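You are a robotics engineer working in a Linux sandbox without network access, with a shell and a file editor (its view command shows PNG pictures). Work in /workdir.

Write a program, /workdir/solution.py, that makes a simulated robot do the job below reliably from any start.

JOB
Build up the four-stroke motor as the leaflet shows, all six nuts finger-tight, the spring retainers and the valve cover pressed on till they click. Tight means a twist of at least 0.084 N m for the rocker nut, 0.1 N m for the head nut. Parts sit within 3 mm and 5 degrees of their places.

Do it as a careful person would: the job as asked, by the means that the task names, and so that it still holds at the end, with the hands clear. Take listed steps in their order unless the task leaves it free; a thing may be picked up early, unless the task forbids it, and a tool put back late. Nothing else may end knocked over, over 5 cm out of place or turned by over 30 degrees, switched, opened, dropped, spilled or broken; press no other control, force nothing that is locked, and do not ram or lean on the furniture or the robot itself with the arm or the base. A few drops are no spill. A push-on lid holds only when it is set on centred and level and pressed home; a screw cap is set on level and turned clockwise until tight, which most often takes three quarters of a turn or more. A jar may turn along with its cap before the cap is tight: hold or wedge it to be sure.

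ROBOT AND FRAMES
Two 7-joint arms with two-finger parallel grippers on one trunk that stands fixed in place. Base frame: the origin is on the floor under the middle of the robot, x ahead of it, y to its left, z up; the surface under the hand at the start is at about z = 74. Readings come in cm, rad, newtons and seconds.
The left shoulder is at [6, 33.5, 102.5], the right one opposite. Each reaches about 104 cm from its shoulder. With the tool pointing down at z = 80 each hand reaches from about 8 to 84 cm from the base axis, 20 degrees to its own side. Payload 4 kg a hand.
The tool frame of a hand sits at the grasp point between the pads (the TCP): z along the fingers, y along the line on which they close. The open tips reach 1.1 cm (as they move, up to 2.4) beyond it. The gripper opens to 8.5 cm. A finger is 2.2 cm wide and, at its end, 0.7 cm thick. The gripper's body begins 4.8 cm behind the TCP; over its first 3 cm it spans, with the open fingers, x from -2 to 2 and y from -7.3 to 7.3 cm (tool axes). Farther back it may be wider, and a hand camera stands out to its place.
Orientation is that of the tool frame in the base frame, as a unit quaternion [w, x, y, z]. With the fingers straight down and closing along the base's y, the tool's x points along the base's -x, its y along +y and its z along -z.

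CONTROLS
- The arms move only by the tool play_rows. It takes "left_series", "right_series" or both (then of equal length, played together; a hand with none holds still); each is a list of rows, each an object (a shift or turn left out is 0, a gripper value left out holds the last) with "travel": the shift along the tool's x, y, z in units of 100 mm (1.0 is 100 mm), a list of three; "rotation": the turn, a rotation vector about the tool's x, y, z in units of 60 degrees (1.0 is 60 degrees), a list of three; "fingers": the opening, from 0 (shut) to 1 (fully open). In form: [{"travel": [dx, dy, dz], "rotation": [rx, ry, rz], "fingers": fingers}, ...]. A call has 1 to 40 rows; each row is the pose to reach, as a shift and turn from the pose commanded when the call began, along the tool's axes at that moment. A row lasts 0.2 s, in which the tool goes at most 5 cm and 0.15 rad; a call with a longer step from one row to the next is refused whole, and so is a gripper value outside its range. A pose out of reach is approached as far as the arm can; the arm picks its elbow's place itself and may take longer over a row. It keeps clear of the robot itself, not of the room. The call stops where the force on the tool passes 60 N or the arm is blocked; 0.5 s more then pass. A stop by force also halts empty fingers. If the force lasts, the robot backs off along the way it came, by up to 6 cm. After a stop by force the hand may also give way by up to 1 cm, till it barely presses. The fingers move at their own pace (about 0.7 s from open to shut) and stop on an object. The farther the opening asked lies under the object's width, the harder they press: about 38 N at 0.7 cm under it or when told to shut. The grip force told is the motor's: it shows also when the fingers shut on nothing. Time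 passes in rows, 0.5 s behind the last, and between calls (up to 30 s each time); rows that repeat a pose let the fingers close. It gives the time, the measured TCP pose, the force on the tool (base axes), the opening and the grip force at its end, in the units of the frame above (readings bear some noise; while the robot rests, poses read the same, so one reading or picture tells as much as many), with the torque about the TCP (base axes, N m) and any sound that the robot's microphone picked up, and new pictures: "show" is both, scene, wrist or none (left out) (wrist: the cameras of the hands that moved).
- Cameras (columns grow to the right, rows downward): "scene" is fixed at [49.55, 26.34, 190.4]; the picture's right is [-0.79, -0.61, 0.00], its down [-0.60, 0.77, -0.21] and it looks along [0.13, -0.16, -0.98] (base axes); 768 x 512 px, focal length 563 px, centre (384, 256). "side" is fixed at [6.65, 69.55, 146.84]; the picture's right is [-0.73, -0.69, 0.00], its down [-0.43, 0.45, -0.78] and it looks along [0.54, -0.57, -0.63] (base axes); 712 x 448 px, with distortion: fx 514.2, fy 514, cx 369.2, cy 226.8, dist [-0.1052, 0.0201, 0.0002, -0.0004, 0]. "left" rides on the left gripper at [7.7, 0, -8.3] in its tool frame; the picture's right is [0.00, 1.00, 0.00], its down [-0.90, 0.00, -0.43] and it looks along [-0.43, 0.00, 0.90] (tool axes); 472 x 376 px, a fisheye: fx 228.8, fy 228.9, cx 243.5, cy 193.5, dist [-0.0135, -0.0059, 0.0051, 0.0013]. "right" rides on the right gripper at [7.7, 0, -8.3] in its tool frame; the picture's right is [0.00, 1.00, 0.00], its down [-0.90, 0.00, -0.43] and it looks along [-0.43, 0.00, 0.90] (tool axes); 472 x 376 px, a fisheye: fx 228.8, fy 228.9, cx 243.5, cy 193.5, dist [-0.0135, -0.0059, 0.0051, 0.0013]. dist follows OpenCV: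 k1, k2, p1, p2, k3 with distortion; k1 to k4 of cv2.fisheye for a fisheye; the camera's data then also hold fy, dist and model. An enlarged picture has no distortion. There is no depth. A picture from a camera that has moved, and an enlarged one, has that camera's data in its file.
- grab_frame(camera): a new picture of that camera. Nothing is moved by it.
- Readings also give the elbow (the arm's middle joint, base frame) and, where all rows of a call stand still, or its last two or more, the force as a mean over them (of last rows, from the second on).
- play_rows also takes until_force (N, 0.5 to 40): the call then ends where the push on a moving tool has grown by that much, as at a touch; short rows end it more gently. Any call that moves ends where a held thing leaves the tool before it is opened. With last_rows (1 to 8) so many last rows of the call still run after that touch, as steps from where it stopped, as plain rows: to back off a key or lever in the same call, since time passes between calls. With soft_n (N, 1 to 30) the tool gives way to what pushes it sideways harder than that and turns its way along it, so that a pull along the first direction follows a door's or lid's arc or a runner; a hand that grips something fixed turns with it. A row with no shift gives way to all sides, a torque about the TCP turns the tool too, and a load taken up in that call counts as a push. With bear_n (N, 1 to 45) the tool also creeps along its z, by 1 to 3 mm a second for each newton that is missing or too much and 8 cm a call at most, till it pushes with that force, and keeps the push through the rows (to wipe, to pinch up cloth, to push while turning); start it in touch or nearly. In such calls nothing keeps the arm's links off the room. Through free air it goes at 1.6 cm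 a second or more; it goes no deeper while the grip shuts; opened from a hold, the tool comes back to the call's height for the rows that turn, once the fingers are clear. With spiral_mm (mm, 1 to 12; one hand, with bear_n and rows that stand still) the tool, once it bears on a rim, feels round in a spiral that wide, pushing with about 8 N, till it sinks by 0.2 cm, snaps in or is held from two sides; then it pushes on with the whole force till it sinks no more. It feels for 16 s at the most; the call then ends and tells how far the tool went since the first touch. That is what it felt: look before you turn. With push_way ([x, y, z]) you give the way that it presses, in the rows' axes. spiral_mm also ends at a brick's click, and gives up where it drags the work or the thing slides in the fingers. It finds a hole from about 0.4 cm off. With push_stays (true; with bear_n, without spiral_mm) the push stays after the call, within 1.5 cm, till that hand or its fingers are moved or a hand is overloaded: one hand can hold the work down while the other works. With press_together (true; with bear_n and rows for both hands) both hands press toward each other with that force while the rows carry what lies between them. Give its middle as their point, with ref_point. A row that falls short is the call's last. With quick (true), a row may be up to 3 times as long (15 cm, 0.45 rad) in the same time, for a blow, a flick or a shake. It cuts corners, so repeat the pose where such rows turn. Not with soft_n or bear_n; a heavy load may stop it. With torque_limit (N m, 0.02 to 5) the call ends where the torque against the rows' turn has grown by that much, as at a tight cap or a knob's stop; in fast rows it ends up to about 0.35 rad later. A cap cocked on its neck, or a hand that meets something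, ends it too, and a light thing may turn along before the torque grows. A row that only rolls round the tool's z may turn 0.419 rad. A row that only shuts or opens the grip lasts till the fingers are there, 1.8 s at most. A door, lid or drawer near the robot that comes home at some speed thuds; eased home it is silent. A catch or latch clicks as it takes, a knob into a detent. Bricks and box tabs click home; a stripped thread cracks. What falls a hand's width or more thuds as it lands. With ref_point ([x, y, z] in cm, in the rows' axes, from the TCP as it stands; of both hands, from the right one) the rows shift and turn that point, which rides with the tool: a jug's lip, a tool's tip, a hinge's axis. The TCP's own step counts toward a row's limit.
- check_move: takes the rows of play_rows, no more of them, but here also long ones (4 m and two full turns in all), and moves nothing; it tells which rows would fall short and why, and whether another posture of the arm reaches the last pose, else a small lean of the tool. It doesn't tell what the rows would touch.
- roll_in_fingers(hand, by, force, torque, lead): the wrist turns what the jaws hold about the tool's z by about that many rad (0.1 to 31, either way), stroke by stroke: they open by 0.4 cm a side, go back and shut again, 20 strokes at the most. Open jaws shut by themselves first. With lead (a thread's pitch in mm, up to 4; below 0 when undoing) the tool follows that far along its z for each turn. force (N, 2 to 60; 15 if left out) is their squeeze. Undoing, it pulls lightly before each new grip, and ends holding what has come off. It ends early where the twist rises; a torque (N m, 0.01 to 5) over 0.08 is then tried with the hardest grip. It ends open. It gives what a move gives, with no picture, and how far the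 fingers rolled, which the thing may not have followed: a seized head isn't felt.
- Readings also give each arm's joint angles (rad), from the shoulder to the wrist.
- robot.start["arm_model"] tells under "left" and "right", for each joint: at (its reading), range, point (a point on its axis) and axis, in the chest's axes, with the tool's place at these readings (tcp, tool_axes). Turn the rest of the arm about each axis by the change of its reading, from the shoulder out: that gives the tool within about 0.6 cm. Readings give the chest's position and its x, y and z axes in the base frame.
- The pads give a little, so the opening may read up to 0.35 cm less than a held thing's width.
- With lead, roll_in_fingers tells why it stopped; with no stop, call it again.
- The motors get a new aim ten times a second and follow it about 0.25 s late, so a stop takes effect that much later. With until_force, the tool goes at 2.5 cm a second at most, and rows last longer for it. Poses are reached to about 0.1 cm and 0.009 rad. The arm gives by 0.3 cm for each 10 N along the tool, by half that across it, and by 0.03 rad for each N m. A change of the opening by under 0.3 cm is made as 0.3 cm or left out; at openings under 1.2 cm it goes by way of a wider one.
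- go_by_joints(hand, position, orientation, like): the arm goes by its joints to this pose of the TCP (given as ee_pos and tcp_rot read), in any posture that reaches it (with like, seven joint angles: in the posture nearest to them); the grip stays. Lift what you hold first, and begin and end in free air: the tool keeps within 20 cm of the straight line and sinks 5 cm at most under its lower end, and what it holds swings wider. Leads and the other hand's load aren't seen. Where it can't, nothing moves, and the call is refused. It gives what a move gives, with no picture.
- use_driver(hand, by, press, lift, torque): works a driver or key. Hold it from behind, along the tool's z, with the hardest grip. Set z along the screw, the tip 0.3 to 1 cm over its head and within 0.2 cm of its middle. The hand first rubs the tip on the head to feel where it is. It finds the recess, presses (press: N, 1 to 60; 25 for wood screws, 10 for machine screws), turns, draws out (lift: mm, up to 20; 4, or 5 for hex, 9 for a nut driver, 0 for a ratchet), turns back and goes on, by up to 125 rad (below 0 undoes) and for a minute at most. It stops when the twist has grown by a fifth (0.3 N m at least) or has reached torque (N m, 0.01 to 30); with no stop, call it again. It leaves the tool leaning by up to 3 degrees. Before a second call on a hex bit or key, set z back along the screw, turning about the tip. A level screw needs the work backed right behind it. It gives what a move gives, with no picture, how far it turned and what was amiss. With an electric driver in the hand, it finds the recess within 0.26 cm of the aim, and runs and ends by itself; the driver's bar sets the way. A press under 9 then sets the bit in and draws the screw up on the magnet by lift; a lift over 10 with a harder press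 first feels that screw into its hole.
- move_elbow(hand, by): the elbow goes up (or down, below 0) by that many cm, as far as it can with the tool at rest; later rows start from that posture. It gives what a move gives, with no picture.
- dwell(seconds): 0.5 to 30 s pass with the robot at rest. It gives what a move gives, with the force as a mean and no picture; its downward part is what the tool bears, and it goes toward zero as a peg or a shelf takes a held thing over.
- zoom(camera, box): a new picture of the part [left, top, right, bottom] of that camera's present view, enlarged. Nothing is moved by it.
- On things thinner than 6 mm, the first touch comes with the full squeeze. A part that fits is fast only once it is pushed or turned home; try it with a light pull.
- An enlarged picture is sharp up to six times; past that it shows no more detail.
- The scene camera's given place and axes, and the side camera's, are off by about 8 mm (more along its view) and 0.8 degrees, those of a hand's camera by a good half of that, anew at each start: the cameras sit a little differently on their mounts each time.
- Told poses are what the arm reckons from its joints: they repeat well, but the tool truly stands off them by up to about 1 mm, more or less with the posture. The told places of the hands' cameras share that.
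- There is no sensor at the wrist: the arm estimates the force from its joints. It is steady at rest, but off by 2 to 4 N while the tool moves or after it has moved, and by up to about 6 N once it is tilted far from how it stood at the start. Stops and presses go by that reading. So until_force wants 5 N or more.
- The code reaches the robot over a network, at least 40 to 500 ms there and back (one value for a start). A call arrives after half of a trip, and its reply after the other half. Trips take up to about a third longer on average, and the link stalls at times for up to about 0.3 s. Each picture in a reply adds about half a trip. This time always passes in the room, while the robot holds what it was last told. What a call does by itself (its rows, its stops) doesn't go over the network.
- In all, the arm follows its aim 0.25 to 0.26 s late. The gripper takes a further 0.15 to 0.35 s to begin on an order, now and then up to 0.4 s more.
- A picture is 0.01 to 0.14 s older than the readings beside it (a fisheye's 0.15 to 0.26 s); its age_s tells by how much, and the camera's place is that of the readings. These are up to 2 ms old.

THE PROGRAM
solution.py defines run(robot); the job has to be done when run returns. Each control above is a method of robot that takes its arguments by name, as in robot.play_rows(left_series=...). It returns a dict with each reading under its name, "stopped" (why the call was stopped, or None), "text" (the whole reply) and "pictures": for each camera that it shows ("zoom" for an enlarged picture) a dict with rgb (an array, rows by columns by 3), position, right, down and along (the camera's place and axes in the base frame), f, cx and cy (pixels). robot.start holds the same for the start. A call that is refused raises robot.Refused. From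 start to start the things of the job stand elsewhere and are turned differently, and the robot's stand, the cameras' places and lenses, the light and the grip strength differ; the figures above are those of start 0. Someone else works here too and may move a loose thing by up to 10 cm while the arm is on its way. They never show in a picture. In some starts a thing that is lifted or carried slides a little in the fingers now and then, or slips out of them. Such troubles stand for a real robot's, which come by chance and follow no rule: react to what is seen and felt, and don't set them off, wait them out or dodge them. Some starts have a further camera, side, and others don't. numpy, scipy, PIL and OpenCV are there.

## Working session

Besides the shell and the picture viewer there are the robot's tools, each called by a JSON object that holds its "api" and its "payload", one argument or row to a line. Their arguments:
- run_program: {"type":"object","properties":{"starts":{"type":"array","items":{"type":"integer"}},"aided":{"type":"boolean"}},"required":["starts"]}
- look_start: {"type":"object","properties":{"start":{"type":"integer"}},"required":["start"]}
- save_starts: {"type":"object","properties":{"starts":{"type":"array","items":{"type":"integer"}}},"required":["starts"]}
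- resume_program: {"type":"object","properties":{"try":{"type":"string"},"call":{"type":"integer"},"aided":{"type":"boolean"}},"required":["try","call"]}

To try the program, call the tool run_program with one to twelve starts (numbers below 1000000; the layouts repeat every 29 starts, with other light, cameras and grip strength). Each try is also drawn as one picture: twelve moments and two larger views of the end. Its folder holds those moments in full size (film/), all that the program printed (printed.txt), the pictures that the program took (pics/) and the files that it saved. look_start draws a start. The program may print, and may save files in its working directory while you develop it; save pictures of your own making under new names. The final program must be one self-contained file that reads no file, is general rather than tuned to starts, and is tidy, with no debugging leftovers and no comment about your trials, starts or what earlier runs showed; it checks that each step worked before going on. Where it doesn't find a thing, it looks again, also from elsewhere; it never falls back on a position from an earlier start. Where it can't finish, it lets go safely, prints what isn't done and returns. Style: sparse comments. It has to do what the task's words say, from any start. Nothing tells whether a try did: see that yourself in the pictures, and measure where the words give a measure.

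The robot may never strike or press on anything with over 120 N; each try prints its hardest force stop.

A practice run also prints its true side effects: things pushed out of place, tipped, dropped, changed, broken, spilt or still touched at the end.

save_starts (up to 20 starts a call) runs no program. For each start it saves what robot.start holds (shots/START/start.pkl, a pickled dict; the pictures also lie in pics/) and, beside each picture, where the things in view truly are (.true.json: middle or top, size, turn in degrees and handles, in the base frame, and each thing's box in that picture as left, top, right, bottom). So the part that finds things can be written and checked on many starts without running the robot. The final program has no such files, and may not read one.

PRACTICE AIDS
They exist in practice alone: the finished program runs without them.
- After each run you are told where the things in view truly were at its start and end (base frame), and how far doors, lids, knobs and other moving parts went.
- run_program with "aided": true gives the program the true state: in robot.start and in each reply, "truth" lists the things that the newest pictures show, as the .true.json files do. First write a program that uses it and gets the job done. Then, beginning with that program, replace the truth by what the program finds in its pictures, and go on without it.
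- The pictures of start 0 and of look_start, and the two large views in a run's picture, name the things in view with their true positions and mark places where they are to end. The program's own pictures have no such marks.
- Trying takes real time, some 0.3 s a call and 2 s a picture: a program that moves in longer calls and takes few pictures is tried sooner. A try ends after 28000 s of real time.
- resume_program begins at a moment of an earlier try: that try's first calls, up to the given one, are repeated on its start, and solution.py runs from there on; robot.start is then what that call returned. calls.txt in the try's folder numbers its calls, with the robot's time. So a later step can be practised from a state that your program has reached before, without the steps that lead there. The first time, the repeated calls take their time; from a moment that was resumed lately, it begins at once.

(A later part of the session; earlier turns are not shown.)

```bash
cd /workdir && ls && wc -l src/*.py
```

```text
dev
pics
runs
shots
solution.py
src
start0
tr.py
v
  106 src/10_geom.py
  254 src/15_shape.py
   84 src/17_kinds.py
  132 src/20_view.py
   69 src/25_fit.py
   83 src/27_detect.py
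  164 src/30_arm.py
   69 src/40_terrain.py
   89 src/50_plan.py
 1050 total
```

View /workdir/v/a.png

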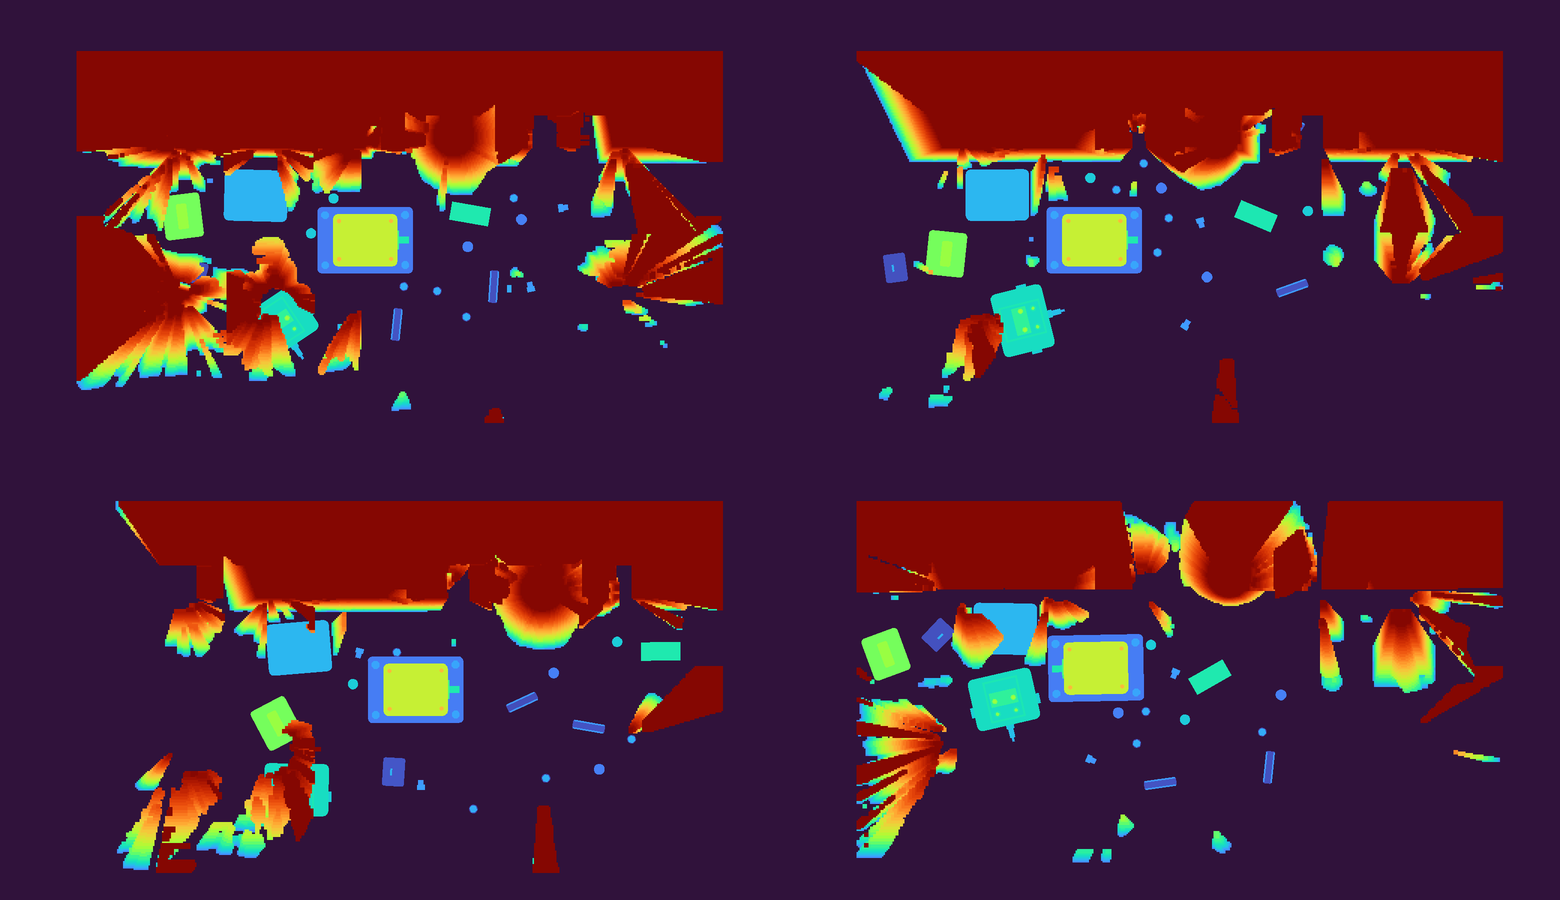

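```bash
cd /workdir && cat src/10_geom.py src/15_shape.py src/17_kinds.py
```

```text
"""Builds up the four-stroke motor with both arms, guided by the hand cameras. Lengths in cm."""
import itertools
from dataclasses import dataclass, field
from functools import cached_property, lru_cache

import cv2
import numpy as np
from scipy import ndimage
from scipy.spatial import ConvexHull
from scipy.spatial.transform import Rotation

TABLE = 74.0
EX, EY, UP = np.eye(3)


class Trouble(Exception):
    """A step did not work out."""


class Lost(Trouble):
    """The held part has left the fingers."""


# ---------------------------------------------------------------- geometry

def vec(*values):
    return np.array(values, float)


def norm(v):
    return float(np.linalg.norm(v))


def unit(v):
    return v / (np.linalg.norm(v, axis=-1, keepdims=True) + 1e-12)


def turn(rotvec):
    return Rotation.from_rotvec(rotvec).as_matrix()


def rotvec(R):
    return Rotation.from_matrix(R).as_rotvec()


def tipping(a, b):
    """The shortest turn that takes direction a to direction b."""
    axis = np.cross(a, b)
    return turn(unit(axis) * np.arctan2(norm(axis), a @ b))


def about_z(angle):
    c, s = np.cos(angle), np.sin(angle)
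    return np.array([[c, -s, 0], [s, c, 0], [0, 0, 1]])


def wrap(angle, period=2 * np.pi):
    return (angle + period / 2) % period - period / 2


def heading(v):
    return float(np.arctan2(v[1], v[0]))


class Pose:
    def __init__(self, p=(0, 0, 0), R=None):
        self.p = np.array(p, float)
        self.R = np.eye(3) if R is None else R

    def __matmul__(self, other):
        return Pose(self(other.p), self.R @ other.R)

    def __call__(self, points):
        return np.asarray(points, float) @ self.R.T + self.p

    def inv(self):
        return Pose(-self.R.T @ self.p, self.R.T)

    def moved(self, shift):
        return Pose(self.p + shift, self.R)

    def raised(self, height):
        return self.moved(height * UP)

    def turned(self, R, centre=None):
        centre = self.p if centre is None else centre
        return Pose(centre + R @ (self.p - centre), R @ self.R)

    @property
    def yaw(self):
        return heading(self.R[:, 0])


def flat(x, y, z, yaw=0.0):
    return Pose((x, y, z), about_z(yaw))


def downward(yaw, tilt=0.0):
    """Tool axes with the fingers down. At yaw 0 the camera is on the robot's side; tilt raises it."""
    return about_z(yaw) @ np.diag([-1.0, 1.0, -1.0]) @ turn(tilt * EY)


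def tip_depth(width):
    return np.sqrt(5.75 ** 2 - (width / 2 - 0.57) ** 2) - 3.3


# ---------------------------------------------------------------- shapes

def ring(r, n, x=0.0, y=0.0):
    angle = (np.arange(n) + 0.5) * 2 * np.pi / n
    return np.column_stack([x + r * np.cos(angle), y + r * np.sin(angle)])


def oblong(x0, x1, y0, y1, r=0.0):
    corners = [(x1 - r, y1 - r), (x0 + r, y1 - r), (x0 + r, y0 + r), (x1 - r, y0 + r)]
    angles = np.pi / 2 * (np.linspace(0, 1, 4) if r else vec(0))
    return np.array([(x + r * np.cos(a), y + r * np.sin(a))
                     for i, (x, y) in enumerate(corners) for a in angles + i * np.pi / 2])


def level(points, z):
    return np.column_stack([points, np.full(len(points), z)])


def pairs(x, *ys):
    return [(side * x, y) for y in ys for side in (-1, 1)]


class Shape:
    """Convex bodies, with the edges and round flanks that show on them."""

    def __init__(self, step):
        self.step, self.bodies, self.edges, self.tubes, self.balls = step, [], [], [], []

    def line(self, a, b):
        a, b = np.array(a, float), np.array(b, float)
        n = max(1, round(norm(b - a) / self.step))
        return np.stack([a + (b - a) * (np.arange(n)[:, None] + 0.5) / n, np.tile(unit(b - a), (n, 1))], axis=1)

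    def trace(self, points, closed=True):
        for a, b in zip(points, list(points[1:]) + [points[0]] * closed):
            self.edges.extend(self.line(a, b))
        return self

    def hole(self, x, y, r, *heights):
        spokes = level(ring(1, max(12, round(6.3 * r / self.step))), 0)
        self.edges += [(vec(x, y, z) + r * s, np.cross(UP, s)) for z in heights for s in spokes]
        return self

    def solid(self, *corners):
        self.bodies.append(np.vstack(corners).astype(float))
        return self

    def prism(self, polygon, z0, z1):
        low, high = level(polygon, z0), level(polygon, z1)
        if len(polygon) <= 6:
            for a, b in zip(low, high):
                self.edges.extend(self.line(a, b))
        return self.trace(low).trace(high).solid(low, high)

    def peg(self, x, y, r, z0, z1):
        self.tubes.append((vec(x, y, z0), vec(x, y, z1), r))
        return self.hole(x, y, r, z0, z1).solid(*(level(ring(r, 16 if r > 0.8 else 8, x, y), z) for z in (z0, z1)))

    def add(self, other, pose):
        self.bodies += [pose(body) for body in other.bodies]
        self.edges += [(pose(point), pose.R @ tangent) for point, tangent in other.edges]
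        self.tubes += [(pose(a), pose(b), r) for a, b, r in other.tubes]
        return self

    @cached_property
    def corners(self):
        return np.vstack(self.bodies)

    @cached_property
    def centre(self):
        return (self.corners.min(axis=0) + self.corners.max(axis=0)) / 2

    @cached_property
    def radius(self):
        return float(np.linalg.norm(self.corners - self.centre, axis=1).max())

    @cached_property
    def planes(self):
        faces = [np.unique(ConvexHull(body).equations.round(4) + 0.0, axis=0) for body in self.bodies]
        return np.float32(np.vstack(faces)), np.cumsum([0] + [len(f) for f in faces[:-1]])

    @cached_property
    def fixed_edges(self):
        return np.array(self.edges).reshape(-1, 2, 3)

    @cached_property
    def skin(self):
        """Points all over its surface, a step apart."""
        points = []
        for body in self.bodies:
            for triangle in body[ConvexHull(body).simplices]:
                n = int(np.ceil(np.linalg.norm(triangle - np.roll(triangle, 1, axis=0), axis=1).max() / self.step))
                points.append(np.array([(i, j, n - i - j) for i in range(n + 1) for j in range(n + 1 - i)]) / n @ triangle)
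        points = np.vstack(self.bodies + points)
        return points[np.unique((points / self.step).round(), axis=0, return_index=True)[1]]

    def hides(self, points, eye, skin=-0.025):
        hidden = np.zeros(len(points), bool)
        near = np.linalg.norm(np.cross(unit(points - eye), self.centre - eye), axis=1) < self.radius + 0.1
        if near.any():
            planes, first = self.planes
            height = planes[:, :3] @ np.float32(points[near].T) + planes[:, 3:] - np.float32(skin)
            fall = height - (planes @ np.float32([*eye, 1]) - np.float32(skin))[:, None] + np.float32(1e-6)
            enter = np.maximum.reduceat(np.where(fall > 0, height / fall, 0), first)
            leave = np.minimum.reduceat(np.where(fall < 0, height / fall, 1), first)
            hidden[near] = (np.maximum(enter, 0) < leave).any(axis=0)
        return hidden

    def outline(self, eye, most=2000):
        """Points and tangents of all that shows from the eye."""
        edges = [self.fixed_edges]
        for a, b, r in self.tubes:
            axis = (b - a) / norm(b - a)
            across = eye - a - axis * (axis @ (eye - a))
            if norm(across) > r + 0.15 * norm(eye - b):
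                c, across, along = r / norm(across), across / norm(across), self.line(a, b)
                aside = np.sqrt(1 - c * c) * (axis[[1, 2, 0]] * across[[2, 0, 1]] - axis[[2, 0, 1]] * across[[1, 2, 0]])
                edges += [along + np.array([r * (c * across + side * aside), 0 * UP]) for side in (-1, 1)]
        for centre, r in self.balls:
            sight = unit(eye - centre)
            spokes = level(ring(1, 32), 0) @ tipping(UP, sight).T
            edges.append(np.stack([centre + r * spokes, np.cross(sight, spokes)], axis=1))
        edges = np.concatenate(edges)
        edges = edges[np.linspace(0, len(edges) - 1, min(len(edges), most)).astype(int)]
        edges = edges[~self.hides(edges[:, 0], eye)]
        return edges[:, 0], edges[:, 1]


ALONG_X = Pose(R=turn(np.pi / 2 * EY))
ALONG_Y = Pose(R=turn(-np.pi / 2 * EX))
UPSIDE_DOWN = Pose(R=turn(np.pi * EY))

# The motor's frame lies on the table under the block: x along its long side, y toward the push rods.
BLOCK_TOP, DECK = 9.2, 12.4
STUDS, ROD_HOLES = pairs(5.2, 3.8, -3.8), pairs(1.9, 2.6)
ROCKER_STUDS, VALVES = pairs(1.9, 0.0), pairs(1.9, -2.6)
HEXAGON = ring(0.75, 6)
ROD_LENGTH = 11.1


def block_shape():
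    shape = Shape(0.3).prism(oblong(-9.5, 9.5, -6.6, 6.6, 0.8), 0, 0.7)
    top = oblong(-6.4, 6.4, -5.2, 5.2, 1.0)
    shape.trace(level(top, BLOCK_TOP)).solid(level(top, 0.7), level(top, BLOCK_TOP))
    shape.hole(0, -1.3, 2.6, BLOCK_TOP)
    for x, y in ROD_HOLES:
        shape.hole(x, y, 0.46, BLOCK_TOP)
    for x, y in STUDS:
        shape.peg(x, y, 0.39, BLOCK_TOP, BLOCK_TOP + 3.0).peg(x, y, 0.37, BLOCK_TOP + 3.0, BLOCK_TOP + 4.0)
    for x, y in pairs(8.0, 5.0, -5.0):
        shape.solid(*(level(ring(0.8, 8, x, y), z) for z in (0.7, 1.4)))
    return shape.add(Shape(0.3).peg(0, 0, 1.9, 6.0, 6.7).peg(0, 0, 0.7, 6.7, 8.7), ALONG_X.raised(2.95))


def gasket_shape():
    shape = Shape(0.25).prism(oblong(-6.3, 6.3, -5.1, 5.1, 1.0), 0, 0.2)
    shape.hole(0, -1.3, 2.7, 0.2).hole(0, -1.3, 3.0, 0.2)
    for (x, y), r in zip(STUDS + ROD_HOLES, [0.47] * 4 + [0.6] * 2):
        shape.hole(x, y, r, 0.2)
    return shape


def head_shape():
    shape, top = Shape(0.25), oblong(-6.4, 6.4, -5.2, 5.2, 1.0)
    shape.trace(level(top, 3.0)).trace(level(top, 0)).solid(level(top, 0), level(top, 3.0))
    shape.prism(oblong(-2.7, 2.7, -1.1, 1.7), 3.0, 4.25).trace(level(oblong(-2.55, 2.55, -0.95, 1.55), 4.4))
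    shape.trace(level(oblong(-3.33, 3.33, -4.0, 4.0, 0.4), 3.47))
    for wall in ((3.2, 3.5, -4.1, 4.1), (-3.5, -3.2, -4.1, 4.1), (-3.4, 3.4, 3.85, 4.15), (-3.4, 3.4, -4.15, -3.85)):
        shape.solid(level(oblong(*wall), 3.0), level(oblong(*wall), 3.47))
    for (x, y), r in zip(STUDS + ROD_HOLES, [0.47] * 4 + [0.5] * 2):
        shape.hole(x, y, r, 3.0)
    for x, y in ROCKER_STUDS:
        shape.peg(x, y, 0.5, 4.4, 6.35).peg(x, y, 0.3, 6.35, 7.38).peg(x, y, 0.21, 7.38, 7.5)
    for x, y in VALVES:
        shape.peg(x, y, 0.6, 3.0, 3.7).peg(x, y, 0.3, 3.8, 6.35).peg(x, y, 0.21, 6.35, 6.45)
    plug = Shape(0.25).peg(0, 0, 0.8, -6.0, -5.2).peg(0, 0, 0.52, -7.8, -6.0).peg(0, 0, 0.2, -8.6, -7.8)
    ports = Shape(0.25).peg(0, 0, 1.0, 6.4, 7.0).peg(0, 0, 1.0, -7.0, -6.4)
    return shape.add(plug, ALONG_Y.raised(1.5)).add(ports, ALONG_X.moved(vec(0, -1.3, 1.5)))


def plate_shape():
    shape = Shape(0.15).prism(oblong(-2.8, 2.8, -0.9, 3.4, 0.4), 0, 0.25)
    for (x, y), r in zip(ROCKER_STUDS + ROD_HOLES, (0.58, 0.58, 0.41, 0.41)):
        shape.hole(x, y, r, 0.25)
    return shape.prism(oblong(-0.65, 0.65, 0.6, 0.9), 0.25, 1.7)


def rod_shape():
    shape, ends = Shape(0.2), (0.3 * UP, (ROD_LENGTH - 0.3) * UP)
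    shape.tubes, shape.balls = [(*ends, 0.3)], [(end, 0.3) for end in ends]
    return shape.solid(*(level(ring(0.3, 12), z) for z in (0.3, ROD_LENGTH - 0.3)), [0 * UP, ROD_LENGTH * UP])


def rocker_shape():
    shape = Shape(0.15).prism(oblong(-0.85, 0.85, -3.2, 3.2, 0.3), 0, 0.25).hole(0, 0, 0.35, 0, 0.25)
    side = [(0, -3.0), (-0.6, -3.0), (-1.2, -1.0), (-1.2, 1.0), (-0.6, 3.0), (0, 3.0)]
    return shape.add(Shape(0.15).prism(side, 0.65, 0.85).prism(side, -0.85, -0.65), ALONG_X)


def cover_shape():
    shape = Shape(0.3).prism(oblong(-3.8, 3.8, -4.4, 4.4, 0.7), 0, 6.0)
    return shape.prism(oblong(-1.0, 1.0, -2.5, 2.5, 0.3), 6.0, 7.15).trace(level(oblong(-0.7, 0.7, -2.2, 2.2), 7.45))


def head_nut_shape():
    return Shape(0.1).peg(0, 0, 0.85, 0, 0.15).prism(HEXAGON, 0.15, 1.6).hole(0, 0, 0.44, 0, 1.6)


def rocker_nut_shape():
    return Shape(0.1).peg(0, 0, 0.55, 0, 0.98).prism(HEXAGON, 0.98, 1.89).hole(0, 0, 0.33, 0, 1.89)


def retainer_shape():
    return Shape(0.1).peg(0, 0, 1.05, 0, 0.6).hole(0, 0, 0.9, 0.75).solid(level(ring(1.05, 16), 0.6), level(ring(0.9, 16), 0.75)).hole(0, 0, 0.33, 0, 0.75)


@lru_cache(maxsize=None)
def pads_shape(width):
    """The finger pads as the hand camera sees them."""
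    shape, tip = Shape(0.2), tip_depth(width) - 0.42
    root = tip - 3.37
    for side in (-1, 1):
        inner, rubber, outer = side * (width / 2 + vec(0, 0.15, 0.65))
        for x, y in ((1.1, outer), (1.1, rubber), (-1.1, inner)):
            shape.trace([(x, y, root + 0.1), (x, y, tip - 0.1)], False)
        for z in (root, tip):
            shape.add(Shape(0.05).trace([(1.1, rubber, z), (1.1, outer, z)], False), Pose())
        shape.solid(*(level(oblong(-1.1, 1.1, inner, outer), z) for z in (root, tip)))
    return shape


@lru_cache(maxsize=None)
def finger_shape(width):
    shape, tip = Shape(0.3), tip_depth(width)

    def section(x, y0, y1, z):
        return level(oblong(-x, x, y0, y1), z)

    for side in (-1, 1):
        inner, outer, bracket, knee, elbow = side * (width / 2 + vec(0, 0.65, 1.3, 3.05, 6.4 - 0.4 * width))
        shape.solid(section(1.1, inner, outer, tip), section(1.1, inner, outer, tip - 3.75))
        shape.solid(section(0.7, outer, bracket, tip - 0.65), section(1.35, inner, knee, tip - 4.5))
        shape.solid(section(1.35, inner, knee, tip - 4.5), section(1.9, side * 0.5, elbow, -6.0), section(1.9, side * 0.5, elbow, -8.0))
    return shape


@lru_cache(maxsize=None)
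def wrist_shape():
    shape = Shape(1.2)
    for box, z0, z1 in (((-2, 2, -4.1, 4.1), -8.3, -4.8), ((-5.5, 9.8, -2.2, 2.2), -12.5, -8.0), ((0, 8, -4.6, 4.6), -18, -13)):
        shape.solid(level(oblong(*box), z0), level(oblong(*box), z1))
    return shape.solid(level(ring(4.0, 12), -8.3), level(ring(4.8, 12), -13), level(ring(4.8, 12), -34))


# ---------------------------------------------------------------- the parts

UPRIGHT = Pose()
ON_ITS_SIDE = ALONG_X


@dataclass
class Grip:
    """Where the pads take a part. They close along its y, turned by yaw, and stay above the floor."""
    centre: tuple
    yaw: float
    width: float
    floor: float
    slant: float
    pinch: float = 0.8
    gap: float = 1.0
    turning: bool = False


@dataclass(eq=False)
class Kind:
    name: str
    count: int
    colour: str
    size: float
    shape: Shape
    period: float = 2 * np.pi
    grips: tuple = ()
    laid_out: Pose = UPRIGHT
    fallen: tuple = ()

    def resting(self, attitude):
        """The pose over the table's origin in which it rests in that attitude."""
        corners = attitude(self.shape.corners)
        middle = attitude(self.shape.centre)
        return attitude.moved(vec(-middle[0], -middle[1], attitude.p[2] - corners[:, 2].min()))

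    def guesses(self, spot, attitude, grain):
        period = self.period if abs(attitude.R[2, 2]) > 0.9 else 2 * np.pi
        yaws = np.linspace(0, period, max(1, int(period * self.shape.radius / grain / 2.2)), endpoint=False)
        return [flat(spot[0], spot[1], TABLE, yaw) @ self.resting(attitude) for yaw in yaws]


@dataclass(eq=False)
class Part:
    kind: Kind
    pose: Pose
    quality: float = 0.0
    mounted: bool = False

    @property
    def body(self):
        return self.kind.shape, self.pose

    @property
    def centre(self):
        return self.pose(self.kind.shape.centre)


ACROSS = np.pi / 2
BLOCK = Kind("block", 1, "grey", 8.5, block_shape())
HOLDER = Kind("rod holder", 1, "pale", 3.0, Shape(0.2).prism(oblong(-3.9, 3.9, -1.8, 1.8), 0, 3.6), np.pi)
GASKET = Kind("gasket", 1, "green", 6.0, gasket_shape(), laid_out=UPRIGHT.raised(1.6), fallen=(UPRIGHT,), grips=(
    Grip((0, 3.14, 0.1), 0, 3.9, -0.3, 9, 0.4, 0.9),
    *(Grip((x, -1.3, 0.1), ACROSS, 3.82, -0.3, 9, 0.4, 0.9) for x in (-4.38, 4.38))))
HEAD = Kind("head", 1, "grey", 6.5, head_shape(), grips=(
    Grip((0, 0.3, 3.8), 0, 2.8, 3.2, 4, gap=1.4), Grip((0, 0.3, 4.0), ACROSS, 5.4, 3.6, 12)))
HEAD_NUT = Kind("head nut", 4, "grey", 0.85, head_nut_shape(), np.pi / 3, fallen=(ON_ITS_SIDE, UPSIDE_DOWN), grips=(
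    Grip((0, 0, 1.2), ACROSS, 1.3, 0.7, 6, 0.3, 1.1), Grip((0, 0, 1.0), 0, 1.5, 0.15, 0, 0.5, turning=True)))
PLATE = Kind("guide plate", 1, "brass", 2.7, plate_shape(), grips=(Grip((0, 0.75, 1.15), 0, 0.3, 0.5, 20, gap=1.3),))
ROD = Kind("push rod", 2, "grey", 1.4, rod_shape(), 0, fallen=(ON_ITS_SIDE,), grips=(
    Grip((0, 0, 10.0), 0, 0.6, 8.8, 45, gap=1.6), Grip((0, 0, 10.0), 0, 0.6, 8.8, 55, gap=1.4, turning=True)))
SPRING = Kind("spring", 2, "blue", 1.1, Shape(0.1).peg(0, 0, 1.0, 0, 2.4).hole(0, 0, 0.72, 0, 2.4), 0, fallen=(ON_ITS_SIDE,), grips=(
    Grip((0, 0, 1.85), 0, 2.0, 1.3, 16, 0.3), Grip((0, 0, 1.5), 0, 2.0, 0.15, 0, 0.3, turning=True)))
RETAINER = Kind("retainer", 2, "brass", 1.05, retainer_shape(), 0, fallen=(UPSIDE_DOWN,), grips=(
    Grip((0, 0, 0.4), 0, 2.1, 0.1, 9), Grip((0, 0, 0.4), 0, 2.1, 0.1, 0, turning=True)))
ROCKER = Kind("rocker", 2, "grey", 1.9, rocker_shape(), np.pi, fallen=(ON_ITS_SIDE, UPSIDE_DOWN), grips=(
    Grip((0, 0, 0.75), ACROSS, 1.7, 0.2, 20), Grip((0, 0, 0.45), 0, 6.4, 0.1, 0, turning=True)))
ROCKER_NUT = Kind("rocker nut", 2, "brass", 0.9, rocker_nut_shape(), np.pi / 3, laid_out=ON_ITS_SIDE, fallen=(UPRIGHT, UPSIDE_DOWN), grips=(
    Grip((0, 0, 1.55), ACROSS, 1.3, 1.12, 6, 0.3, 1.1), Grip((0, 0, 1.43), 0, 1.5, 0.15, 0, 0.5, turning=True)))
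COVER = Kind("cover", 1, "red", 4.8, cover_shape(), np.pi, grips=(Grip((0, 0, 6.85), ACROSS, 2.0, 6.2, 25, gap=1.4),))
LARGE, SMALL = (BLOCK, HEAD, GASKET, COVER, PLATE, HOLDER), (ROCKER, SPRING, RETAINER, ROCKER_NUT, HEAD_NUT)
```

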